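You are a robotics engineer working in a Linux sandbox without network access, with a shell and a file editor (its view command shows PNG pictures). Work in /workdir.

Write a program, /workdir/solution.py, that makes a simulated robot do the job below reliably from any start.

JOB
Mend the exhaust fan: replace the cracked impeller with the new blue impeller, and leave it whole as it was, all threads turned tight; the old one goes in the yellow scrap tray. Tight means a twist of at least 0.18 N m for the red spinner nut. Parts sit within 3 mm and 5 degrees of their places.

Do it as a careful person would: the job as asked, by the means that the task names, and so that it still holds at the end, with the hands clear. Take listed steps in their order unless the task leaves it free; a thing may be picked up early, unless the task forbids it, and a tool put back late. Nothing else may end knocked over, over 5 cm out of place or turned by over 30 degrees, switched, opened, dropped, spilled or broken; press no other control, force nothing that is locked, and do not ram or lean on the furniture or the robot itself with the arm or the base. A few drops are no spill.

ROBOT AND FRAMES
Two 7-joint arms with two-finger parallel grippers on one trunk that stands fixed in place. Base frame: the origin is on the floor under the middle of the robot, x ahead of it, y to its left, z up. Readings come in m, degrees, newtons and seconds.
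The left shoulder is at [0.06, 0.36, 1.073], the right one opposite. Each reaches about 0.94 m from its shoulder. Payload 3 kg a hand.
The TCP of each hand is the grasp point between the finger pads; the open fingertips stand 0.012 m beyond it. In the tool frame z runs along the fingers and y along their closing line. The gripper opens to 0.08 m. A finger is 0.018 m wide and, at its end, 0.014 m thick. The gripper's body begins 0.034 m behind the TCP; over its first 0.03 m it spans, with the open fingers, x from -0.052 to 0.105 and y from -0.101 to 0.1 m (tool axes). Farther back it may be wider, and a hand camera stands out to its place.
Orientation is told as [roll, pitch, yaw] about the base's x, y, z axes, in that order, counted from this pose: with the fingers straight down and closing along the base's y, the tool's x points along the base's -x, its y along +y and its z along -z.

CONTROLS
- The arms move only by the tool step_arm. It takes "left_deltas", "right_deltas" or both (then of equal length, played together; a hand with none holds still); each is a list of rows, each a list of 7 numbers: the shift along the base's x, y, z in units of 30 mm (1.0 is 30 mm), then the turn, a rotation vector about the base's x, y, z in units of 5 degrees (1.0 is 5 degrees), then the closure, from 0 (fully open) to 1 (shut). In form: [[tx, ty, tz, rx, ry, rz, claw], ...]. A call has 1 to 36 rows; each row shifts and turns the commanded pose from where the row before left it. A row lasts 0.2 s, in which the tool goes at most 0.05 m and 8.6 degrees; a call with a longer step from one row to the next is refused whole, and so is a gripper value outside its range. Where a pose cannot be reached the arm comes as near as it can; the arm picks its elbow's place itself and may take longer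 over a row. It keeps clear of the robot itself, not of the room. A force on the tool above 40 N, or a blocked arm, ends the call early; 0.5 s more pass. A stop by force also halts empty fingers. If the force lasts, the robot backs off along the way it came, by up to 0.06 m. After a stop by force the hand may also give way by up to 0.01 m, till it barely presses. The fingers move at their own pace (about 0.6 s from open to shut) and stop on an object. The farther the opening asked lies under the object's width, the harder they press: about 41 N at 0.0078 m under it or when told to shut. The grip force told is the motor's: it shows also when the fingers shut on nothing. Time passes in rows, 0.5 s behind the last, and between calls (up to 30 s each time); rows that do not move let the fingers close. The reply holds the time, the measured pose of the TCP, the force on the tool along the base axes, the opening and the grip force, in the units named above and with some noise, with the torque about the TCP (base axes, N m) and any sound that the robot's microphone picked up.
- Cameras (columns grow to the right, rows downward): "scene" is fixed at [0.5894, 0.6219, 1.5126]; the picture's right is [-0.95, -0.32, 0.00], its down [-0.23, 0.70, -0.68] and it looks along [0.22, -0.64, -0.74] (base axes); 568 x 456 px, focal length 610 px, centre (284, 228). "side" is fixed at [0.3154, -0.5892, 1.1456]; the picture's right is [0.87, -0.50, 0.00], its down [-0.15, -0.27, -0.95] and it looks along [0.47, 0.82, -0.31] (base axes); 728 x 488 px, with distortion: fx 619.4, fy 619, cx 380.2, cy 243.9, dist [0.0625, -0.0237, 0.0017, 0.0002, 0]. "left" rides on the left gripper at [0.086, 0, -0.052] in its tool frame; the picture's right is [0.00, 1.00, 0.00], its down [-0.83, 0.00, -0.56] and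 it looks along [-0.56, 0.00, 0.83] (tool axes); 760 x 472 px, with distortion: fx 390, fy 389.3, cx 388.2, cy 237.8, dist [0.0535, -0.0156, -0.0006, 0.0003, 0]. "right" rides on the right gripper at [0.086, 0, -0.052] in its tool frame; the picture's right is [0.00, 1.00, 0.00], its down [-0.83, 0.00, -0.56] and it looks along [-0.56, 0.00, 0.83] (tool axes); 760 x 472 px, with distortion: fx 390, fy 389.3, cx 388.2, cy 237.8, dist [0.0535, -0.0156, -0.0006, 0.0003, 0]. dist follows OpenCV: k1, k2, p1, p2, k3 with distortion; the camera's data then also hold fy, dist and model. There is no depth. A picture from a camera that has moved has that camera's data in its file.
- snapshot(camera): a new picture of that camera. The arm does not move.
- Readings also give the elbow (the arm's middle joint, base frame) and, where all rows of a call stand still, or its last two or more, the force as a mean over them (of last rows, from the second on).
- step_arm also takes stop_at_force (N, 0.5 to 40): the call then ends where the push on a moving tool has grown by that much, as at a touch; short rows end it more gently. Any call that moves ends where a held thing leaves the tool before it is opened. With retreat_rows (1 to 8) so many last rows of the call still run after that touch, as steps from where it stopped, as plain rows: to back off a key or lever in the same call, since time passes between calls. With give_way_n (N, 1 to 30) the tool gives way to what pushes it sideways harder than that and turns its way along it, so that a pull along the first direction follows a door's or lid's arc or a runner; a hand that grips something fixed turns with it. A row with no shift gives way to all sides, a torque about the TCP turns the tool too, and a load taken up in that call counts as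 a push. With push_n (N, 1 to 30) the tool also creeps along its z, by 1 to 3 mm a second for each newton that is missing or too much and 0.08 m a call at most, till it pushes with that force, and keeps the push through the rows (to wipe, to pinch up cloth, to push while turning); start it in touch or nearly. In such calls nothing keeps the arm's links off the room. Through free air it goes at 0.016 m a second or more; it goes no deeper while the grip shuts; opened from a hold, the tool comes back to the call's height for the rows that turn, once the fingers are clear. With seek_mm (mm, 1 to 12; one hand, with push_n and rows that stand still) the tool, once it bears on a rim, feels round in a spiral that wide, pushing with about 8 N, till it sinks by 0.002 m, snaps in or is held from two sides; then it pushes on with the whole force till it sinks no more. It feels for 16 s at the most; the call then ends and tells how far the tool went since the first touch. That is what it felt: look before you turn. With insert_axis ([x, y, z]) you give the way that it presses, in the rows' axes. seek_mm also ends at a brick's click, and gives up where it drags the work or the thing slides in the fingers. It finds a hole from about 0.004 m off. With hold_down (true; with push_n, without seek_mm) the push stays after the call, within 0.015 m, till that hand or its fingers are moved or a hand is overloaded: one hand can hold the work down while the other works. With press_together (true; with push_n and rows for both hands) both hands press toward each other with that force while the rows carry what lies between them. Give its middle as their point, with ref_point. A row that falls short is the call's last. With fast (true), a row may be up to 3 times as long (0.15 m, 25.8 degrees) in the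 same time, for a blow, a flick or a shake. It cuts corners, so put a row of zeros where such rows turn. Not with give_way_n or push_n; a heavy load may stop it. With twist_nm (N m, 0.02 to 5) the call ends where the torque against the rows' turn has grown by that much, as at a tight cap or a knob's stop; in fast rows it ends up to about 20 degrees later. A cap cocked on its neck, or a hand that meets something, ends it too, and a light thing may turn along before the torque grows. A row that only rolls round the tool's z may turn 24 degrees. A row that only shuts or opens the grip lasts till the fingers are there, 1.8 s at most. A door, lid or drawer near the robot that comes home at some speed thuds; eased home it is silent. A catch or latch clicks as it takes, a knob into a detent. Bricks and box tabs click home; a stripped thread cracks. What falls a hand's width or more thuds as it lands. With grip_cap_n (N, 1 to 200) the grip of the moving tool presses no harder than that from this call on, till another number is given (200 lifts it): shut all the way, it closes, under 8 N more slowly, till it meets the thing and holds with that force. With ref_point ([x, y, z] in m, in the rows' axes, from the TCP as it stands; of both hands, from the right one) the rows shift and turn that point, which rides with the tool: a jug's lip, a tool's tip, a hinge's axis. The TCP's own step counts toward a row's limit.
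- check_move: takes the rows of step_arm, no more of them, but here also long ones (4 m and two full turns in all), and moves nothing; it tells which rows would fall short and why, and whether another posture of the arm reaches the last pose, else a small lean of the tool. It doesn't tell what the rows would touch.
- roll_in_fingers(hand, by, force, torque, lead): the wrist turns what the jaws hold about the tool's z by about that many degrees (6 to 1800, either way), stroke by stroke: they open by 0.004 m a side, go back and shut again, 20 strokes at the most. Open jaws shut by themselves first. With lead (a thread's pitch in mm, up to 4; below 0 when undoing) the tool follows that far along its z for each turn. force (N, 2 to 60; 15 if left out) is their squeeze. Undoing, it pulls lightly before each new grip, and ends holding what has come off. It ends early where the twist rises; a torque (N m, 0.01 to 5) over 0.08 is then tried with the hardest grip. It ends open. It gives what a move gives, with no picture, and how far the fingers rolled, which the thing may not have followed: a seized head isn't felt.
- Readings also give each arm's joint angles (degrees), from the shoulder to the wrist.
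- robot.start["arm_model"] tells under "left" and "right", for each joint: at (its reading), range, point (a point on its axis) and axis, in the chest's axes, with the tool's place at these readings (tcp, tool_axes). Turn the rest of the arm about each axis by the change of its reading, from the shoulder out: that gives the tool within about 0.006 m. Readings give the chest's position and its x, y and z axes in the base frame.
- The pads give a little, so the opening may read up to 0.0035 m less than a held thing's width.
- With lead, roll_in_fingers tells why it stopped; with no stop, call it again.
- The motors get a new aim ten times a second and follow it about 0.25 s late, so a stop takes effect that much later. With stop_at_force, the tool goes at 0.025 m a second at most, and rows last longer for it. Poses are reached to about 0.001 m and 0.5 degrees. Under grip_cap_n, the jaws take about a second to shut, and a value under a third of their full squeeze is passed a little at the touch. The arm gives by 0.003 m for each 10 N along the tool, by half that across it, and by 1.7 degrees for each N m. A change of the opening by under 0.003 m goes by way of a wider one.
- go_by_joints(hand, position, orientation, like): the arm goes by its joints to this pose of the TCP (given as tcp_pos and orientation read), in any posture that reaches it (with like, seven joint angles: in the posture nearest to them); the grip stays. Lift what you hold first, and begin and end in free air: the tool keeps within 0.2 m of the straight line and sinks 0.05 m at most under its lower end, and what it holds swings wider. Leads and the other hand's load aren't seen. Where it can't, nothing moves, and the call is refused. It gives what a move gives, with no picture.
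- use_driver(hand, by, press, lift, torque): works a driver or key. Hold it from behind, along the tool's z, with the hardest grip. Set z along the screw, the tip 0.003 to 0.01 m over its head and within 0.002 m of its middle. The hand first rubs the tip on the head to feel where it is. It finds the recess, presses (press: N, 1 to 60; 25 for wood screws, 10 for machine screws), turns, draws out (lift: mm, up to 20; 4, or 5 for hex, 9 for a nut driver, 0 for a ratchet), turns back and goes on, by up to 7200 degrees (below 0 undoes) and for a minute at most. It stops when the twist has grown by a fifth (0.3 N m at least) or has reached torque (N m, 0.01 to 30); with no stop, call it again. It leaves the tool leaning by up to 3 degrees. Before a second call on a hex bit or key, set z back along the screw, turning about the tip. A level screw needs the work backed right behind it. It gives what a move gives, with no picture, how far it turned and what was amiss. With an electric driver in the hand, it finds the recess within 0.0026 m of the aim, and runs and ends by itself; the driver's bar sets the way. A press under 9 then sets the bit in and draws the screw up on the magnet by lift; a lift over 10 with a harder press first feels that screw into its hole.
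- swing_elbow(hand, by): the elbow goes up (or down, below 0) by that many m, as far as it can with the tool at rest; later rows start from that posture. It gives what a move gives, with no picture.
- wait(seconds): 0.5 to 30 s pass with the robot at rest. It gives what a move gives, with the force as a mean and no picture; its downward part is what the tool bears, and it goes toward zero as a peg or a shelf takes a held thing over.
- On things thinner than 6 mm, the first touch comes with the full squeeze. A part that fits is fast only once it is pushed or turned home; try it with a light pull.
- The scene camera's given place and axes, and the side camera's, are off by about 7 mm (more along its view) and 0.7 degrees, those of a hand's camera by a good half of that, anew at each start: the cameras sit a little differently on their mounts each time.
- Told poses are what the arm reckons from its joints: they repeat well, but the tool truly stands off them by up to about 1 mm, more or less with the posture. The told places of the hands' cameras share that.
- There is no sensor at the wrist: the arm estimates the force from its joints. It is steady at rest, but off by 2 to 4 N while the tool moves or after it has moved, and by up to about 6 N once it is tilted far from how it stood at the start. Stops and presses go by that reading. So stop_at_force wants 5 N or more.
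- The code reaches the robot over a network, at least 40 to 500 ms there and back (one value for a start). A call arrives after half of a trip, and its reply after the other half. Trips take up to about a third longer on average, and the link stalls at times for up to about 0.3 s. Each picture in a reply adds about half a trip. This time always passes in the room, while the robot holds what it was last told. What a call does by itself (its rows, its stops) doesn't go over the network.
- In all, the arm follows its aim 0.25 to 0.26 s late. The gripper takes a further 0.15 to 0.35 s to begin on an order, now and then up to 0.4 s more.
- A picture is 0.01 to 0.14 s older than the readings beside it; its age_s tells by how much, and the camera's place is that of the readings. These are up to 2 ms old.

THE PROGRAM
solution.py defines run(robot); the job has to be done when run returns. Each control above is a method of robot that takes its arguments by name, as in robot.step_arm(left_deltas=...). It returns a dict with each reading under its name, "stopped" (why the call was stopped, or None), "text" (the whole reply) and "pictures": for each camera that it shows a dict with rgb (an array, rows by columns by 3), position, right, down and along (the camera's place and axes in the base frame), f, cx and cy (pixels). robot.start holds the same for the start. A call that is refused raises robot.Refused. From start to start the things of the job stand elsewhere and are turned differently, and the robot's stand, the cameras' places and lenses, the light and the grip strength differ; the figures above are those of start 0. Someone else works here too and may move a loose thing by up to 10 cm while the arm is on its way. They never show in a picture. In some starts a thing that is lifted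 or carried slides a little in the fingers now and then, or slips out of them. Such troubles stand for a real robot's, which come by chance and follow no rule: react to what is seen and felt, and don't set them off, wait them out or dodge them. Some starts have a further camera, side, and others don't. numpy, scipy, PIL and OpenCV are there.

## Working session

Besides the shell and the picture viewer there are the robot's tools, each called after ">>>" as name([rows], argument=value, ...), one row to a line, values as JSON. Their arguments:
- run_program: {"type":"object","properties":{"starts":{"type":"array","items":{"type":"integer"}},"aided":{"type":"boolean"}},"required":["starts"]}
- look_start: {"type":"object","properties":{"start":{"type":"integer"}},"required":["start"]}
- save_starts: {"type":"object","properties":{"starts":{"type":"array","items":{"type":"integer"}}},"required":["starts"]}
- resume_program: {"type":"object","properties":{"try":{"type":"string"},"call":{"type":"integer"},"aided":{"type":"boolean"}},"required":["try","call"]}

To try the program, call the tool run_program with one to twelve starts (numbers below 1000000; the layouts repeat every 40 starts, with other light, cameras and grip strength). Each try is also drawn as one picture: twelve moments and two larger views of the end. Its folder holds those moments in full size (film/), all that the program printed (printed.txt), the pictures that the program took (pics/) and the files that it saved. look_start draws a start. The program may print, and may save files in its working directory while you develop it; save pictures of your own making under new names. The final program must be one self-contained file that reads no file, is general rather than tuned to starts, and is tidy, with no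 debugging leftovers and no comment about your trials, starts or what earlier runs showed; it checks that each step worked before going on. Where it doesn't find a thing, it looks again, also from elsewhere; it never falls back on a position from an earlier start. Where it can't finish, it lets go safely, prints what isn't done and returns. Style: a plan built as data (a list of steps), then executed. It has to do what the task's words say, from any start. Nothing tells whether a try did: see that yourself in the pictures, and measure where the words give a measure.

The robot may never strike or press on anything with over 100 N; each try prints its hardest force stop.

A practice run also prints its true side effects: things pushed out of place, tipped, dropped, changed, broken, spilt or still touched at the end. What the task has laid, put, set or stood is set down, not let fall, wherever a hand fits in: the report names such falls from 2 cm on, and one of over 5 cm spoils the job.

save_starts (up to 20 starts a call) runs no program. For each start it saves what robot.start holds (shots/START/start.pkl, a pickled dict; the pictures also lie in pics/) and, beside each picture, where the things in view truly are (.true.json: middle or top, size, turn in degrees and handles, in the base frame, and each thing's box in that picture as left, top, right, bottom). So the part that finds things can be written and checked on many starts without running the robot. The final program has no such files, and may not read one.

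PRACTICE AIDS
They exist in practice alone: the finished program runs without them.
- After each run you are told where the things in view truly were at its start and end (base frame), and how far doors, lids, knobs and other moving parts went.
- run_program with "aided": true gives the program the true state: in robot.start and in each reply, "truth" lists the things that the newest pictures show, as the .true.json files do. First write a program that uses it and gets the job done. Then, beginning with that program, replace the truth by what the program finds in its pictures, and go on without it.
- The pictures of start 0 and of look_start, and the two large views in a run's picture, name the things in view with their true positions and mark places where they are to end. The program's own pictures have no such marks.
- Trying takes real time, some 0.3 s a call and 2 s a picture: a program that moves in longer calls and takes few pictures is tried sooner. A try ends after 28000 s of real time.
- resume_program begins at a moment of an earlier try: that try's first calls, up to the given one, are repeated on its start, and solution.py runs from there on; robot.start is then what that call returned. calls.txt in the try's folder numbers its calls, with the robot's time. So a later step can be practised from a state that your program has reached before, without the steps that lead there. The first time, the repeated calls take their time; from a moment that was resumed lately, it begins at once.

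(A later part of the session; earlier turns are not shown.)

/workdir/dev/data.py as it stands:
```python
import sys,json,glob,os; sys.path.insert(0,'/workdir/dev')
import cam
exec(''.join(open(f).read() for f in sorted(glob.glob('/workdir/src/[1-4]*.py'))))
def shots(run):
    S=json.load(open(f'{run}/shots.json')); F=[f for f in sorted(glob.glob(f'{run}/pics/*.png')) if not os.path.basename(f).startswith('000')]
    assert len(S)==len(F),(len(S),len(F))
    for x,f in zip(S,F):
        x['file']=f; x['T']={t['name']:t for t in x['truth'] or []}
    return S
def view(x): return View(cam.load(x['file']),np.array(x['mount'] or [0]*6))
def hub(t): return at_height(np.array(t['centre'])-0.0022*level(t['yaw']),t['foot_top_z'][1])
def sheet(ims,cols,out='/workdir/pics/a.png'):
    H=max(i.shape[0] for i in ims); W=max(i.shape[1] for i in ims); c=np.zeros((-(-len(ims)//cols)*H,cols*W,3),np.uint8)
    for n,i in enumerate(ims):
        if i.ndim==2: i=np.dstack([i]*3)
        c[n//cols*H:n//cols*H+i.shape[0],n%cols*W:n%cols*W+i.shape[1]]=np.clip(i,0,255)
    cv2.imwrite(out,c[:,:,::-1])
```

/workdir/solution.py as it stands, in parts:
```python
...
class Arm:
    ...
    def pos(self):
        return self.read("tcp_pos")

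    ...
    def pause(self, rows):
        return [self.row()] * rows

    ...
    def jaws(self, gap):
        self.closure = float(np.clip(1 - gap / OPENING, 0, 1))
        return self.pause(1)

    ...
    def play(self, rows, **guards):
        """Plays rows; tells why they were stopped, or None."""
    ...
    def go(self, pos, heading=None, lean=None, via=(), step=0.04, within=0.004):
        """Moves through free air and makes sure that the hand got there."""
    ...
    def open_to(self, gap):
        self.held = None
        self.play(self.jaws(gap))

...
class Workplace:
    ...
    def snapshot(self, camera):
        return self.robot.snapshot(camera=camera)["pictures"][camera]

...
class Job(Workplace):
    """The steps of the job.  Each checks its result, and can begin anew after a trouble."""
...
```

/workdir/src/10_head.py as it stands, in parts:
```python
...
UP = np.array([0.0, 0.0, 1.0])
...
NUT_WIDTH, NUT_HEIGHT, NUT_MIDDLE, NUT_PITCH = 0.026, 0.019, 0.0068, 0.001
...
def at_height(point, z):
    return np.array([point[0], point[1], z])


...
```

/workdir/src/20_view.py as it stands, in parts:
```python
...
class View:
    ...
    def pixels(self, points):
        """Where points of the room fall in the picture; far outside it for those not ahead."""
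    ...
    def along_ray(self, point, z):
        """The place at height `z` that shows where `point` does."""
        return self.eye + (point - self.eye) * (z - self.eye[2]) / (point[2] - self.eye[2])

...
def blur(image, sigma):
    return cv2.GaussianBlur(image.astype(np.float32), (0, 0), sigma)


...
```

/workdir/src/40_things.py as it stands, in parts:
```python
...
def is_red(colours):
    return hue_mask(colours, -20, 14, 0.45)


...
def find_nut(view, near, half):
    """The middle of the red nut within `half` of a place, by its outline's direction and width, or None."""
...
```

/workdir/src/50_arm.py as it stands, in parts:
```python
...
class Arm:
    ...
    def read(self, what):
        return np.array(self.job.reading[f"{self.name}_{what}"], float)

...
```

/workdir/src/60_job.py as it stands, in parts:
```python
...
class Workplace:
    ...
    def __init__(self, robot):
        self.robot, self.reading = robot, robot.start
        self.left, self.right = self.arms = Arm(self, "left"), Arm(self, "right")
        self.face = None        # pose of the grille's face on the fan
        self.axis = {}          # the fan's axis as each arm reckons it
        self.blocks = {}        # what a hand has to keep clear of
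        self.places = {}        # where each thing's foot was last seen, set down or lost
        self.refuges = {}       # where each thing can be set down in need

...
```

```bash
cd /workdir; for s in 11 12 16 17; do echo "#### $s"; grep -B3 -A4 "^!!" runs/022_start$s/log.txt | cut -c1-200; done; echo; for d in runs/022_* runs/021_*; do echo "$(basename $d) $(grep -h '^strokes\|^turned\|^pressed\|^set down' $d/log.txt | sed 's/set down//; s/\[.the left.*//; s/. [0-9]* (left hand).*//' | tr '\n' ' ' | cut -c1-290)"; done
```

```text
#### 11
found new impeller [0.6372,0.0758,0.7405] 0.0000 0.0000 true [0.6381,0.0772,0.74] -32 0
carry new impeller left 0 [-56.,14.] 0.0320
again [0.6372,0.0762,0.7405] true [0.6381,0.0772,0.74] -32 0
!! the fingers did not close on the new impeller (gap 0.000 m) [0.6373,0.0761,0.7724] [0.4495,-0.3599,1.0728] []
    true [0.731,0.565,0.88] -89 0 true [0.633,-0.14,0.806] 7 0 true [0.6947,-0.2632,0.744] -55 0 true [0.7042,0.0832,0.74] -33 0 true [0.695,-0.265,0.74] -90 0
== fit the new impeller 247.5000
found new impeller [0.703,0.0825,0.7405] 0.0000 0.0000 true [0.7042,0.0832,0.74] -33 0
carry new impeller right 0 [55.,23.] 0.0320
#### 12
found new impeller [0.7479,0.163,0.7398] 0.0000 0.0000 true [0.7481,0.1633,0.74] 162 0
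carry new impeller left 0 [-66.,-27.] 0.0320
again None true [0.8181,0.1494,0.74] 164 0
!! the new impeller is no longer where it was seen [0.7472,0.164,0.8428] [0.4502,-0.3591,1.073] []
    true [0.783,0.659,0.88] -90 0 true [0.683,0.062,0.806] 50 0 true [0.7418,-0.1647,0.744] -8 0 true [0.8181,0.1494,0.74] 164 0 true [0.745,-0.165,0.74] -90 0
== fit the new impeller 269.9000
found new impeller [0.8186,0.1487,0.7398] 0.0000 0.0000 true [0.8181,0.1494,0.74] 164 0
carry new impeller left 0 [34.,-27.] 0.0320
#### 16
found grille [0.7817,0.6579,0.8792] 0.1557 0.3280 true [0.782,0.659,0.88] -90 0
carry grille left 0 [0.,-0.,0.] 0.0455
again [0.7816,0.6584,0.8794] true [0.782,0.659,0.88] -90 0
!! the fingers did not close on the grille (gap 0.000 m) [0.7813,0.6586,0.925] [0.4507,-0.3597,1.0728] []
    true [0.824,0.677,0.88] -90 0 true [0.735,0.01,0.806] 144 0 true [0.7429,-0.1684,0.744] -16 0 true [0.7341,0.0099,0.774] -119 0 true [0.745,-0.165,0.74] -90 0
== put the grille on 423.0000
found grille [0.8245,0.6755,0.8795] -0.1975 0.2980 true [0.824,0.677,0.88] -90 0
carry grille left 12 [-0.,-0.,0.] 0.0471
#### 17
found grille [0.7296,0.6139,0.8794] -0.3561 0.2521 true [0.729,0.615,0.88] -90 0
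carry grille left 0 [-0.,-0.,0.] 0.0455
again [0.7295,0.6144,0.8793] true [0.729,0.615,0.88] -90 0
!! the grille slipped out of the fingers [0.7092,0.3038,0.9705] [0.4501,-0.3617,1.0724] [' 14 (left hand): the held thing left the tool']
    true [0.715,0.42,0.898] -91 0 true [0.685,-0.04,0.806] 102 0 true [0.6925,-0.2144,0.744] -47 0 true [0.6853,-0.0398,0.774] -97 0 true [0.695,-0.215,0.74] -90 0
== put the grille on 439.5000
found grille [0.7158,0.4178,0.8981] -0.8894 0.2356 true [0.715,0.42,0.898] -91 0
carry grille left 0 [-1.,-0.,0.] 0.0455

022_start10  grille [0.0011,-0.0007,0.0028] strokes 10  spinner nut [0.0008,-0.0012,-0.0007]  cracked impeller [0.0009,0.0002,0.0006] turned 2186.0030 2350 pressed [-0.,0.0001,-0.0001] ['heard: snap'] 
022_start11  grille [0.0014,0.0015,-0.0002] strokes 10  spinner nut [0.0004,0.0006,0.0001]  cracked impeller [0.001,0.,0.0005] turned 2168.4019 2350 pressed [-0.0004,0.0001,-0.] ['heard: snap'] 
022_start12  grille [0.0004,-0.0002,-0.0028] strokes 10  spinner nut [-0.0006,-0.0001,-0.0005]  cracked impeller [0.0004,0.0004,-0.001] turned 2260.9068 2350 pressed [-0.0005,0.,-0.] ['heard: snap'] 
022_start13  grille [0.0003,0.0004,-0.0025] strokes 10  spinner nut [0.0006,0.0002,-0.0003]  cracked impeller [0.0002,0.,0.001]  spinner nut [0.0002,-0.0004,-0.0003] turned 2185.0997 2350 pressed [0.0001,0.,-0.0002] ['heard: snap',  
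022_start14  grille [-0.0003,-0.0002,0.0006] strokes 10  spinner nut [0.,0.0005,0.0004]  cracked impeller [0.0009,0.0002,-0.0005]  spinner nut [0.0005,-0.0001,0.0005] turned 2179.2157 2350 pressed [0.0002,0.0002,-0.] ['heard: snap'] 
022_start15  grille [0.0003,0.,-0.0007] strokes 10  spinner nut [0.0012,-0.0002,-0.0003]  cracked impeller [0.0004,0.0003,0.0002]  spinner nut [-0.0004,-0.0003,-0.0003] turned 2181.6058 2350 pressed [0.0002,0.,-0.0004] ['heard: snap',  
022_start16  grille [0.0014,-0.0013,-0.0024] strokes 10  spinner nut [0.0003,-0.0002,-0.001]  cracked impeller [0.0011,0.0002,-0.0003] turned 2183.2007 2350 pressed [0.0001,0.0004,0.] ['heard: snap',  
022_start17  grille [0.0004,0.001,0.0016] strokes 10  spinner nut [0.0005,-0.0008,-0.0007]  cracked impeller [0.0004,-0.0001,-0.0002]  spinner nut [-0.0003,-0.0005,0.0007] turned 2200.6986 2350 pressed [-0.0001,0.,0.0001] ['heard: snap',  
022_start18  grille [-0.0005,-0.0005,0.0057] strokes 10  spinner nut [0.0013,-0.0003,-0.0004]  cracked impeller [0.0009,-0.,0.005]  spinner nut [0.0005,0.0004,-0.0004] turned 2181.9942 2350 pressed [-0.0004,-0.0001,-0.0001] ['heard: snap'] 
022_start19  grille [-0.0009,0.0007,-0.0016] strokes 10  spinner nut [0.0009,-0.0007,0.]  cracked impeller [0.0002,-0.0002,-0.0016]  spinner nut [-0.0003,-0.0003,0.0002] turned 2197.9054 2350 pressed [0.0001,-0.0002,0.0003] ['heard: snap'] 
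022_start20  grille [-0.0002,-0.0002,-0.0002] strokes 10  spinner nut [0.0008,-0.0003,-0.001]  cracked impeller [0.0011,0.0006,0.0003] turned 2195.2977 2350 pressed [0.0001,-0.,0.0002] ['heard: snap'] 
022_start9  grille [0.,0.0002,-0.0031] strokes 10  spinner nut [0.0001,-0.0007,-0.0007]  cracked impeller [0.0013,0.0009,0.]  spinner nut [0.0003,-0.0003,0.0005] turned 2177.4944 2350 pressed [0.0006,-0.0006,-0.0004] ['heard: snap'] 
021_start24  grille [0.0013,0.0003,0.0056] strokes 10  spinner nut [-0.0002,0.0006,-0.0002]  cracked impeller [0.001,0.0003,0.0002] turned 2176.3005 2350 pressed [0.0005,0.0004,-0.0001] ['heard: snap',  
021_start25  grille [-0.0001,0.0007,-0.0024] strokes 10  spinner nut [0.0005,0.0002,0.0003]  cracked impeller [0.0008,0.0001,0.0029] turned 2191.6003 2350 pressed [-0.0003,0.0001,-0.0003] ['heard: snap',  
021_start27  grille [-0.0004,0.0002,0.003] strokes 10  spinner nut [0.0004,-0.0004,-0.0007]  cracked impeller [0.0006,0.0001,0.0048] turned 2191.0995 2350 pressed [0.0003,-0.0001,-0.0002] ['heard: snap'] 
021_start35  grille [0.0016,-0.0008,-0.0026] strokes 10  spinner nut [0.0013,-0.0003,-0.0004]  cracked impeller [-0.0006,0.0004,-0.0006] turned 2183.1000 2350 pressed [0.0003,-0.0003,-0.] ['heard: snap'] 
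021_start38  grille [0.0002,-0.0006,0.002] strokes 10  spinner nut [-0.,0.0008,-0.0007]  cracked impeller [0.0009,0.0005,-0.0002] turned 2170.1937 2350 pressed [-0.0003,-0.0003,0.0005] ['heard: snap'] 
021_start4  grille [0.0013,-0.0002,0.0042] strokes 10  spinner nut [-0.0001,-0.0006,-0.001]  cracked impeller [-0.,-0.,-0.0009] 
021_start6  grille [0.001,-0.0002,-0.0034] strokes 10  spinner nut [0.0012,0.0002,0.0004]  cracked impeller [-0.0001,0.0005,0.0019] turned 2176.8981 2350 pressed [0.,0.0003,0.0001] ['heard: snap'] 
021_start8  grille [0.0001,-0.0009,-0.0027] strokes 10  spinner nut [-0.0002,0.,-0.0004]  cracked impeller [0.0007,0.0008,0.0002]  new impeller [-0.0003,-0.0001,0.0106] turned 2192.1949 2350 pressed [-0.0001,0.0002,-0.0004] ['heard: snap'] 
```

```bash
cd /workdir; for d in runs/022_* runs/021_*; do echo "$(basename $d) P: $(grep -h '\. pull' $d/log.txt | awk '{printf "%.1f ", $3*1000}') T: $(grep -h '\. turn' $d/log.txt | awk '{printf "%.0f%s ", $3, ($0~/torque/?"*":"")}') F: $(grep -h '\. pull' $d/log.txt | tail -1 | awk '{print $5}')"; done; grep -h "^seek\|^first" runs/022_*/log.txt | cut -c1-110 | sed "s/\['the//; s/' 3 (.*hand)://" | awk 'NR<=40'
```

```text
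022_start10 P: 1.2 -0.7 0.0 0.4 1.1 1.0 0.5 1.1 -0.2 5.6  T: 229 229 229 229 229 230 229 229 191* 8* 4*  F: 43.4
022_start11 P: 0.5 -0.6 0.5 0.1 1.3 0.5 1.1 0.3 0.9 4.1  T: 229 229 229 75* 42 229 229 229 229 229 65* 1* 1*  F: 43.4
022_start12 P: 0.7 0.0 0.3 0.4 0.8 1.4 0.0 0.2 1.5 4.0  T: 25* 42 230 229 229 229 229 229 229 229 205* 3* 4*  F: 39.8
022_start13 P: 0.4 -0.4 0.0 0.7 0.5 1.7 0.4 0.6 0.6 4.3  T: 229 229 229 229 229 229 229 229 189* 9* 3*  F: 42.9
022_start14 P: 0.8 0.1 1.1 -0.2 0.7 1.0 0.5 1.0 0.2 4.6  T: 229 229 229 229 229 230 229 229 179* 4* 11*  F: 40.4
022_start15 P: 0.7 0.3 0.1 0.7 0.4 1.1 0.9 0.4 0.4 4.5  T: 229 229 229 229 229 229 229 229 191* 1* 7*  F: 36.8
022_start16 P: 0.6 -0.2 0.4 0.3 1.2 0.3 0.1 1.4 0.9 4.0  T: 229 229 229 229 229 229 229 230 186* 13* 0*  F: 40.1
022_start17 P: 0.8 0.3 0.4 0.3 0.7 0.6 1.0 0.6 0.5 4.3  T: 229 229 229 229 229 229 229 229 211* 3* 4*  F: 40.1
022_start18 P: 0.5 -0.2 -0.3 1.5 0.4 0.7 0.7 0.9 0.5 4.2  T: 229 229 229 229 229 229 229 229 184* 13* 2*  F: 40.1
022_start19 P: 1.1 -0.4 0.4 0.8 0.9 0.3 0.2 1.0 1.1 4.3  T: 229 229 229 145* 42 229 229 230 229* 42 203* 6* 6*  F: 42.8
022_start20 P: 0.5 -0.2 -0.5 1.4 0.1 0.9 0.7 0.8 1.1 4.5  T: 230 229 229 229 229 229 229 229 202* 3* 6*  F: 43.2
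022_start9 P: 0.3 -0.5 0.2 1.1 0.5 0.7 1.0 1.0 0.1 4.9  T: 229 229 229 229 229 229 229 229 190* 3* 2*  F: 42.4
021_start24 P: 0.7 -0.2 -0.2 1.4 0.8 -0.1 0.9 0.3 1.5 4.6  T: 229 229 229 229 229 229 229 229 184* 5* 5*  F: 42.
021_start25 P: 0.7 -0.2 0.9 -0.3 0.9 0.4 1.5 0.3 1.1 3.8  T: 229 229 229 229 230 229 230 230 188* 12* 7*  F: 0.
021_start27 P: 1.8 -0.2 -0.1 0.1 0.7 0.8 0.9 0.5 1.1 4.2  T: 229 229 229 229 229 229 229 229 189* 14* 6*  F: 40.6
021_start35 P: 0.4 0.1 -0.3 1.2 0.5 0.9 0.2 0.8 0.3 4.8  T: 229 230 229 229 229 230 230 230 190* 2* 6*  F: 42.3
021_start38 P: 0.6 -0.1 -0.3 0.3 0.5 1.4 0.8 0.6 0.2 4.4  T: 230 229 230 229 229 229 229 229 134* 42 6* 2* 1*  F: 37.4
021_start4 P: 0.5 -0.2 -0.1 1.2 0.7 -0.1 1.4 -0.1 1.5 3.9  T:  F: 40.8
021_start6 P: 0.8 -0.2 0.1 0.4 1.2 1.0 0.5 1.1 -0.1 4.7  T: 229 229 229 229 229 229 229 229 188* 2* 2*  F: 37.4
021_start8 P: 0.5 0.1 0.1 0.9 0.8 1.0 0.4 0.7 0.9 4.4  T: 230 229 229 229 229 229 229 229 192* 9* 6*  F: 35.1
seek [-0.0008,0.0001,0.0098]  left : [-0.0011, -0.0003, 0.0]',  it sank and bears again, 
seek [-0.0001,0.0001,-0.001]  left : [0.0001, 0.0001, -0.0002]',  it sank and bears again
first [-0.0001,0.0001,-0.0014] None
seek [0.0013,0.0009,0.0006]  right : [0.0007, 0.0002, 0.0]',  it sank and bears again, o
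seek [0.,-0.0002,-0.0012]  right : [0.0, 0.0, -0.0003]']
first [0.,-0.0001,-0.0017] None
seek [-0.0002,0.0003,-0.0007]  left : [-0.0002, 0.0006, 0.0]',  it sank and bears again, 
seek [-0.0002,-0.0001,-0.0019]  left : [0.0, 0.0, -0.0005]',  it sank and bears again, or
first [-0.0002,-0.0001,-0.0022] stopped in row 9 (left hand): the torque grew by the amount asked; the command
seek [-0.0003,0.0001,-0.0005]  left : [-0.0009, 0.0004, 0.0001]',  it sank and bears agai
seek [-0.0002,-0.0002,-0.0016]  left : [0.0, 0.0, -0.0002]',  it sank and bears again, or
first [0.0002,0.0005,-0.0021] None
seek [-0.0004,-0.0001,-0.0009]  left : [-0.0006, 0.0003, 0.0]',  it sank and bears again,
seek [0.0001,0.0001,-0.0002]  left : [-0.0001, 0.0, -0.0002]',  it sank and bears again, 
first [-0.0002,-0.0002,-0.0007] None
seek [0.,0.0003,0.0006]  right : [-0.0004, -0.0004, 0.0]',  it sank and bears again, or 
seek [-0.0004,-0.,-0.0003]  right : [0.0, 0.0, -0.0001]',  it sank and bears again, or i
first [-0.0005,0.0005,-0.0008] None
seek [-0.,0.,-0.0005]  left : [-0.0005, 0.0005, 0.0]',  it sank and bears again, or is he
seek [-0.0003,-0.0003,-0.0018]  left : [0.0, 0.0, -0.0004]',  it sank and bears again, or
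first [-0.0001,0.,-0.0022] None
seek [-0.0002,0.0007,0.0038]  left : [-0.0005, 0.0007, 0.0001]',  it sank and bears again
seek [0.0001,-0.,-0.0007]  right : [0.0, 0.0, -0.0003]',  it sank and bears again, or is
first [0.0001,-0.0003,-0.0011] stopped in row 17 (right hand): the torque grew by the amount asked; the comman
seek [-0.0011,0.0007,-0.0002]  left : [-0.0007, 0.0002, 0.0]',  it sank and bears again, 
seek [0.0002,0.0003,-0.0021]  left : [0.0001, 0.0, -0.0003]',  it sank and bears again, o
first [0.0001,0.0003,-0.0024] None
seek [-0.001,-0.0001,-0.0003]  left : [-0.001, -0.0003, 0.0]',  it sank and bears again, 
seek [-0.0002,0.0001,0.0009]  left : [0.0, 0.0, 0.0]',  it sank and bears again, or is he
first [-0.0002,-0.,0.0006] None
seek [0.0011,0.0003,-0.0006]  right : [0.0006, 0.0004, 0.0]',  it sank and bears again, 
seek [0.0001,-0.0006,-0.0024]  right : [0.0, 0.0, 0.0]',  it sank and bears again, or is
first [-0.,-0.0001,-0.0027] None
seek [0.0001,-0.0006,0.]  left : [-0.0005, 0.0, 0.0]',  it sank and bears again, or is he
seek [-0.,0.0002,-0.0002]  right : [0.0, 0.0001, -0.0001]',  it sank and bears again, or
first [0.0001,0.,-0.0006] None
```

```bash
cd /workdir; grep -h "found spinner" runs/022_*/log.txt | cut -c1-120; cat > /tmp/t.py <<'E'
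exec(open('/workdir/dev/data.py').read())
ims=[]
for run in sorted(glob.glob('/workdir/runs/022_*')):
    out=[]
    for x in shots(run):
        t=x['T'].get('red spinner nut')
        if not t or x['camera']=='scene' or not ('nut' in x['step']): continue
        v=view(x); foot=at_height(t['centre'],t['foot_top_z'][0]); p=find_nut(v,foot,0.1)
        if p is None: out.append('None'); continue
        d=np.linalg.norm(foot+NUT_MIDDLE*UP-v.eye)
        out.append(f"d={d:.3f} dz={(p[2]-foot[2]-NUT_MIDDLE)*1000:+.1f} xy={((v.along_ray(p,foot[2]+NUT_MIDDLE)-foot)[:2]*1000).round(1)}")
        if d>0.2:
            u=v.pixels(foot+NUT_MIDDLE*UP).astype(int); c=v.rgb[u[1]-40:u[1]+40,u[0]-40:u[0]+40]
            m=is_red(blur(c,0.8)).astype(np.uint8); big=cv2.resize(c,(240,240),interpolation=cv2.INTER_NEAREST); mm=cv2.resize(m,(240,240),interpolation=cv2.INTER_NEAREST)
            cv2.drawContours(big,cv2.findContours(mm,cv2.RETR_LIST,cv2.CHAIN_APPROX_NONE)[0],-1,(0,255,0),1); ims.append(big)
    print(run[-7:],' | '.join(out))
sheet(ims,6)
E
python3 /tmp/t.py
```

```text
found spinner nut [0.6817,0.111,0.8074] 0.0000 0.0000 true [0.683,0.111,0.806] 51 0
found spinner nut [0.6335,-0.1393,0.8075] 0.0000 0.0000 true [0.633,-0.14,0.806] 7 0
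found spinner nut [0.6858,0.06,0.7997] 0.0000 0.0000 true [0.683,0.062,0.806] 50 0
found spinner nut [0.6397,0.0603,0.7947] 0.0000 0.0000 true [0.634,0.062,0.806] 52 0
found spinner nut [0.6381,0.0614,0.7983] 0.0000 0.0000 true [0.634,0.063,0.806] 52 0
found spinner nut [0.6409,-0.0865,0.7965] 0.0000 0.0000 true [0.634,-0.091,0.806] 6 0
found spinner nut [0.6817,0.061,0.8066] 0.0000 0.0000 true [0.683,0.061,0.806] 50 0
found spinner nut [0.6367,-0.0888,0.7961] 0.0000 0.0000 true [0.633,-0.092,0.806] 7 0
found spinner nut [0.6356,0.0596,0.7998] 0.0000 0.0000 true [0.633,0.062,0.806] 49 0
found spinner nut [0.6898,0.0595,0.7965] 0.0000 0.0000 true [0.684,0.062,0.806] 52 0
found spinner nut [0.6359,-0.1431,0.8077] 0.0000 0.0000 true [0.635,-0.143,0.806] 7 0
found spinner nut [0.6868,-0.0925,0.7959] 0.0000 0.0000 true [0.682,-0.093,0.806] 9 0
start10 d=0.148 dz=+2.5 xy=[ 0.1 -0.1] | d=0.243 dz=-3.8 xy=[-0.6 -0.3] | d=0.150 dz=+1.9 xy=[0.2 0.2]
start11 d=0.152 dz=+4.2 xy=[1.1 2. ] | d=0.247 dz=-4.4 xy=[1.3 1. ] | d=0.153 dz=+3.8 xy=[0.8 2. ]
start12 d=0.159 dz=+4.1 xy=[0.1 0.3] | d=0.253 dz=-6.3 xy=[-0.4 -0.5] | d=0.152 dz=+4.4 xy=[0.2 0.5]
start13 d=0.160 dz=+1.4 xy=[0.5 1.3] | d=0.255 dz=-11.3 xy=[-0.2  1.3] | d=0.147 dz=-0.3 xy=[-0.3  1.4] | d=0.160 dz=+1.3 xy=[0.2 0.3]
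start14 d=0.151 dz=+1.5 xy=[1.  0.2] | d=0.245 dz=-7.7 xy=[0.2 0.4] | d=0.141 dz=+1.0 xy=[0.5 0.1] | d=0.150 dz=+1.6 xy=[1.6 0.9]
start15 d=0.154 dz=+0.9 xy=[1.4 2.6] | d=0.249 dz=-9.5 xy=[1.8 2.1] | d=0.141 dz=+1.1 xy=[2.7 2.5] | d=0.153 dz=+2.7 xy=[1.3 3. ]
start16 d=0.159 dz=+2.5 xy=[0.  0.2] | d=0.254 dz=-5.7 xy=[-1.  -0.1] | d=0.161 dz=+2.0 xy=[-0.2  0.5]
start17 d=0.161 dz=+0.2 xy=[-1.3  1.2] | d=0.256 dz=-9.9 xy=[-1.6  1. ] | d=0.149 dz=-0.3 xy=[-1.4  1.3] | d=0.160 dz=+1.3 xy=[-0.7  1.4]
start18 d=0.159 dz=+3.2 xy=[-0.8 -0.1] | d=0.254 dz=-6.2 xy=[-0.7 -0.6] | d=0.152 dz=+0.7 xy=[-0.2 -0.6] | d=0.161 dz=+3.4 xy=[-0.6  0.6]
start19 d=0.161 dz=+2.3 xy=[0.7 0.4] | d=0.255 dz=-9.5 xy=[ 0.9 -0.3] | d=0.148 dz=-1.3 xy=[ 1.2 -0.2] | d=0.160 dz=+3.3 xy=[0.2 0.7]
start20 d=0.156 dz=+2.1 xy=[1.1 1.7] | d=0.251 dz=-2.2 xy=[1.8 0.2] | d=0.156 dz=+3.0 xy=[0.9 1.4]
_start9 d=0.159 dz=+2.0 xy=[-0.4 -1.4] | d=0.253 dz=-10.1 xy=[-0.8 -1.5] | d=0.147 dz=+1.4 xy=[ 0.2 -1.4] | d=0.159 dz=+2.0 xy=[-0.4 -0.4]
```

View /workdir/pics/a.png

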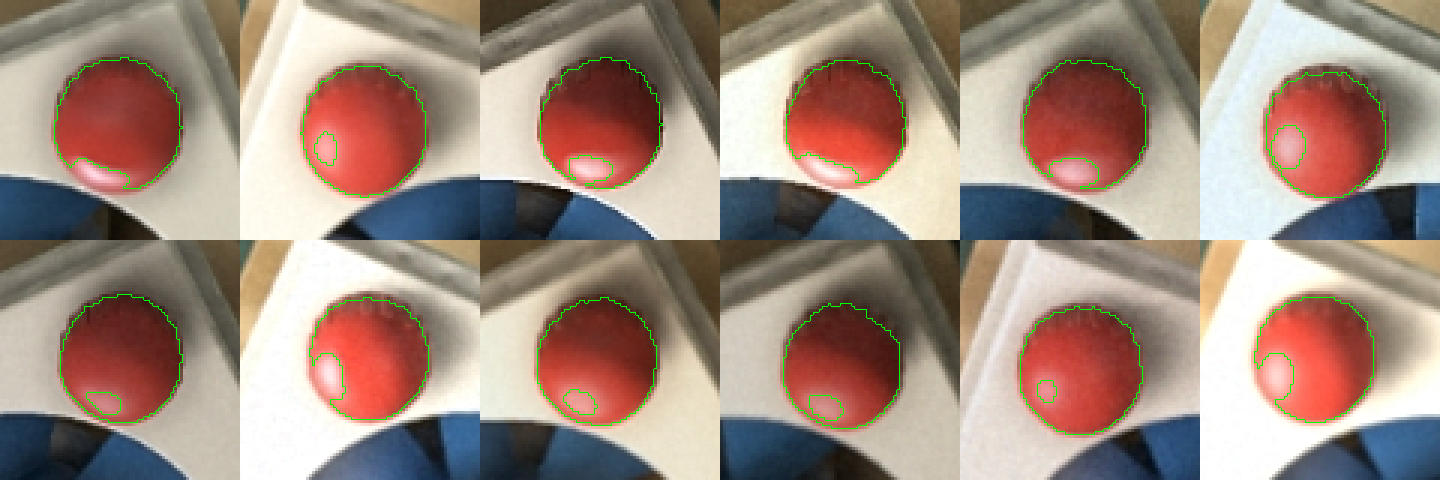

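```bash
cd /workdir; grep -n "^==" runs/022_start14/log.txt; sed -n 50,100p runs/022_start14/calls.txt | awk '{printf "%s:%s:%s  ", $1,$2,substr($4,1,4)}'; cat > dev/e6.py <<'E'
def tr(r,name):
    for t in r["truth"]:
        if name in t["name"] and "centre" in t: return t
def run(robot):
    job = Job(robot); arm=job.left; arm.closure=1.0
    base=arm.pos.copy(); print("tcp",base,arm.heading,arm.read("finger_gap"))
    for up,side in [(0.006,0),(0.012,0),(0.02,0),(0.02,0.002),(0.02,0.004)]:
        arm.go(base+up*UP+[side,0,0],within=0.0008)
        arm.play(arm.jaws(0.032)+arm.pause(3))
        t=tr(robot.snapshot(camera="left"),"nut"); print(up,side,t and (t["centre"],t["tilt"],t["foot_top_z"]))
        if not t or t["tilt"]>5: break
        arm.go(at_height(t["centre"],t["foot_top_z"][0]+0.0135),within=0.0008); arm.play(arm.jaws(0)+arm.pause(1))
    arm.open_to(0.05); arm.go(arm.pos+0.07*UP); robot.snapshot(camera="left")
E
cat src/[1-7]*.py dev/e6.py > solution.py
```

```text
1:== find the fan 0.0000
2:== line the hand cameras up on the grille 0.0000
5:== find a free place for the grille 49.0000
8:== take the grille off 58.0000
12:== unscrew the spinner nut 96.1000
26:== set the nut aside 191.6000
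29:== put the cracked impeller in the scrap tray 200.4000
35:== fit the new impeller 233.8000
41:== screw the nut on and tighten it 275.0000
62:== put the grille on 423.8000
69:== clear the hands 463.1000
50:125.5:step  51:129.2:step  52:136.3:step  53:143.3:step  54:150.0:step  55:156.9:step  56:163.8:step  57:170.6:step  58:177.5:step  59:184.6:step  60:191.6:step  61:194.5:step  62:197.8:step  63:199.1:step  64:200.4:step  65:200.7:snap  66:204.3:step  67:207.3:step  68:207.5:snap  69:209.0:step  70:211.7:step  71:213.1:step  72:214.2:step  73:217.3:step  74:218.4:step  75:220.0:step  76:222.5:step  77:225.8:step  78:226.1:snap  79:228.2:step  80:231.3:step  81:232.5:step  82:233.8:step  83:234.0:snap  84:238.2:step  85:241.2:step  86:241.4:snap  87:246.5:step  88:249.7:step  89:249.9:snap  90:252.0:step  91:255.2:step  92:256.3:step  93:257.4:step  94:259.5:step  95:262.6:step  96:272.3:step  97:273.7:step  98:275.0:step  99:275.2:snap  100:278.2:step  
```

>>> resume_program(try="022_start14", call=60, aided=true)

```text
start 14: the program crashed; ended at 217 s after 22 calls; force stops 1, the hardest at 40 N; side effects: xf spinner is still touched; picture: runs/023_start14/film.png
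truly, at the start (base frame, m): new blue impeller middle [0.639, 0.169, 0.756], turned -101.0 degrees; red spinner nut middle [0.685, 0.01, 0.815], turned -90.0 degrees; white grille middle [0.685, 0.01, 0.822], turned -90.0 degrees; cracked impeller middle [0.685, 0.008, 0.79], turned -90.0 degrees; scrap top [0.695, -0.165, 0.744], turned -90.0 degrees; kitchen scale tare button middle [0.724, 0.415, 0.899], slid to -0.0 (shut 0.0, open 0.002); yellow scrap tray middle [0.695, -0.165, 0.752], turned -90.0 degrees; white outlet module middle [0.64, -0.33, 0.754], turned -90.0 degrees; speed knob middle [0.75, -0.305, 0.749], turned -90.0 degrees; white switch module middle [0.64, -0.399, 0.756], turned -90.0 degrees; kitchen scale middle [0.81, 0.47, 0.889], turned -90.0 degrees; black fuse module middle [0.64, -0.456, 0.758], turned -90.0 degrees; white switch module middle [0.64, -0.513, 0.756], turned -90.0 degrees
truly, at the end (base frame, m): new blue impeller middle [0.639, 0.169, 0.756], turned -101.0 degrees; red spinner nut middle [0.685, 0.01, 0.821], turned 103.0 degrees; white grille middle [0.738, 0.66, 0.902], turned -90.0 degrees; cracked impeller middle [0.685, 0.008, 0.79], turned -83.0 degrees; scrap top [0.695, -0.165, 0.744], turned -90.0 degrees; yellow scrap tray middle [0.695, -0.165, 0.752], turned -90.0 degrees; speed knob middle [0.75, -0.305, 0.749], turned -90.0 degrees; white outlet module middle [0.64, -0.33, 0.754], turned -90.0 degrees; white switch module middle [0.64, -0.399, 0.756], turned -90.0 degrees; black fuse module middle [0.64, -0.456, 0.758], turned -90.0 degrees; white switch module middle [0.64, -0.513, 0.756], turned -90.0 degrees; exhaust fan leaflet middle [1.098, -0.029, 0.873], turned -81.0 degrees; kitchen scale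 tare button middle [0.724, 0.415, 0.899], slid to -0.0 (shut 0.0, open 0.002); grey regulator module middle [0.64, -0.582, 0.759], turned -90.0 degrees
truly, parts that move: kitchen scale tare button slides from 0 (shut) to 2 (open) mm: -0 at the start, -0 to -0 on the way, -0 at the end; right test bench drawer slides from 0 (shut) to 385 (open) mm: 0 at the start, 0 to 0 on the way, 0 at the end
tcp [0.6851 0.0103 0.8309] 68.19999999999999 0.0251
0.006 0 ([0.685, 0.01, 0.821], 0, [0.812, 0.831])
0.012 0 ([0.685, 0.01, 0.821], 0, [0.812, 0.831])
0.02 0 ([0.685, 0.01, 0.821], 0, [0.812, 0.831])
Traceback (most recent call last):
  File "solution.py", line 1138, in run
    arm.go(base+up*UP+[side,0,0],within=0.0008)
    ~~~~~~^^^^^^^^^^^^^^^^^^^^^^^^^^^^^^^^^^^^^
  File "solution.py", line 506, in go
    raise Trouble(f"the {self.name} arm was stopped: {self.job.reading['stopped']}")
<run_path>.Trouble: the left arm was stopped: stopped in row 2 (left hand): the force on the tool passed its limit at 40 N (the readings are from after the stop); the commanded pose is now the measured one
```

```bash
cd /workdir; cat > dev/e6.py <<'E'
def tr(r,name):
    for t in r["truth"]:
        if name in t["name"] and "centre" in t: return t
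def run(robot):
    job = Job(robot); arm=job.left; arm.closure=1.0
    base=arm.pos.copy()
    for up,side in SIDES:
        arm.go(base+up*UP+side*np.array([-.707,.707,0]),16,via=[(at_height(arm.pos,base[2]+up),arm.heading,0)],within=0.0008)
        arm.play(arm.jaws(0.032)+arm.pause(3)); arm.open_to(0.05); arm.go(arm.pos+0.06*UP)
        t=tr(robot.snapshot(camera="left"),"nut"); print(up,side,t and (t["centre"],t["tilt"],t["foot_top_z"]))
        if not t or t["tilt"]>5: break
        arm.go(at_height(t["centre"],t["foot_top_z"][0]+0.0135),within=0.0008); arm.play(arm.jaws(0)+arm.pause(1))
SIDES=[(0.012,0.073),(0.012,0.06),(0.012,0.054),(0.012,0.003),(0.012,0.006),(0.012,0.02)]
E
cat src/[1-7]*.py dev/e6.py > solution.py
```

```text
(no output)
```

>>> resume_program(try="022_start14", call=60, aided=true)

```text
start 14: the program ran to its end; ended at 232 s after 30 calls; force stops 0; side effects: none; picture: runs/024_start14/film.png
truly, at the start (base frame, m): new blue impeller middle [0.639, 0.169, 0.756], turned -101.0 degrees; red spinner nut middle [0.685, 0.01, 0.815], turned -90.0 degrees; white grille middle [0.685, 0.01, 0.822], turned -90.0 degrees; cracked impeller middle [0.685, 0.008, 0.79], turned -90.0 degrees; scrap top [0.695, -0.165, 0.744], turned -90.0 degrees; kitchen scale tare button middle [0.724, 0.415, 0.899], slid to -0.0 (shut 0.0, open 0.002); yellow scrap tray middle [0.695, -0.165, 0.752], turned -90.0 degrees; white outlet module middle [0.64, -0.33, 0.754], turned -90.0 degrees; speed knob middle [0.75, -0.305, 0.749], turned -90.0 degrees; white switch module middle [0.64, -0.399, 0.756], turned -90.0 degrees; kitchen scale middle [0.81, 0.47, 0.889], turned -90.0 degrees; black fuse module middle [0.64,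 -0.456, 0.758], turned -90.0 degrees; white switch module middle [0.64, -0.513, 0.756], turned -90.0 degrees
truly, at the end (base frame, m): new blue impeller middle [0.639, 0.169, 0.756], turned -101.0 degrees; red spinner nut middle [0.678, 0.047, 0.788], turned -101.0 degrees; white grille middle [0.738, 0.66, 0.902], turned -90.0 degrees; cracked impeller middle [0.685, 0.008, 0.79], turned -84.0 degrees; scrap top [0.695, -0.165, 0.744], turned -90.0 degrees; yellow scrap tray middle [0.695, -0.165, 0.752], turned -90.0 degrees; speed knob middle [0.75, -0.305, 0.749], turned -90.0 degrees; white switch module middle [0.64, -0.399, 0.756], turned -90.0 degrees; white outlet module middle [0.64, -0.33, 0.754], turned -90.0 degrees; black fuse module middle [0.64, -0.456, 0.758], turned -90.0 degrees; white switch module middle [0.64, -0.513, 0.756], turned -90.0 degrees; kitchen scale tare button middle [0.724, 0.415, 0.899], slid to -0.0 (shut 0.0, open 0.002); exhaust fan leaflet middle [1.098, -0.029, 0.873], turned -81.0 degrees; grey regulator module middle [0.64, -0.582, 0.759], turned -90.0 degrees
truly, parts that move: kitchen scale tare button slides from 0 (shut) to 2 (open) mm: -0 at the start, -0 to -0 on the way, -0 at the end
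0.012 0.073 ([0.634, 0.062, 0.815], 0, [0.806, 0.825])
0.012 0.06 ([0.643, 0.053, 0.815], 0, [0.806, 0.825])
0.012 0.054 ([0.647, 0.048, 0.815], 0, [0.806, 0.825])
0.012 0.003 ([0.678, 0.047, 0.788], 90, [0.774, 0.802])
```

```bash
cd /workdir; ls runs/024_start14/pics | tail -4; python3 - <<'E'
import cv2,glob
f=sorted(glob.glob('/workdir/runs/024_start14/pics/*_left.png'))[-1]
im=cv2.imread(f); cv2.imwrite('/workdir/pics/a.png',cv2.resize(im[0:400,130:650],None,fx=2,fy=2,interpolation=cv2.INTER_CUBIC))
E
```

```text
107_left.json
107_left.png
118_left.json
118_left.png
```

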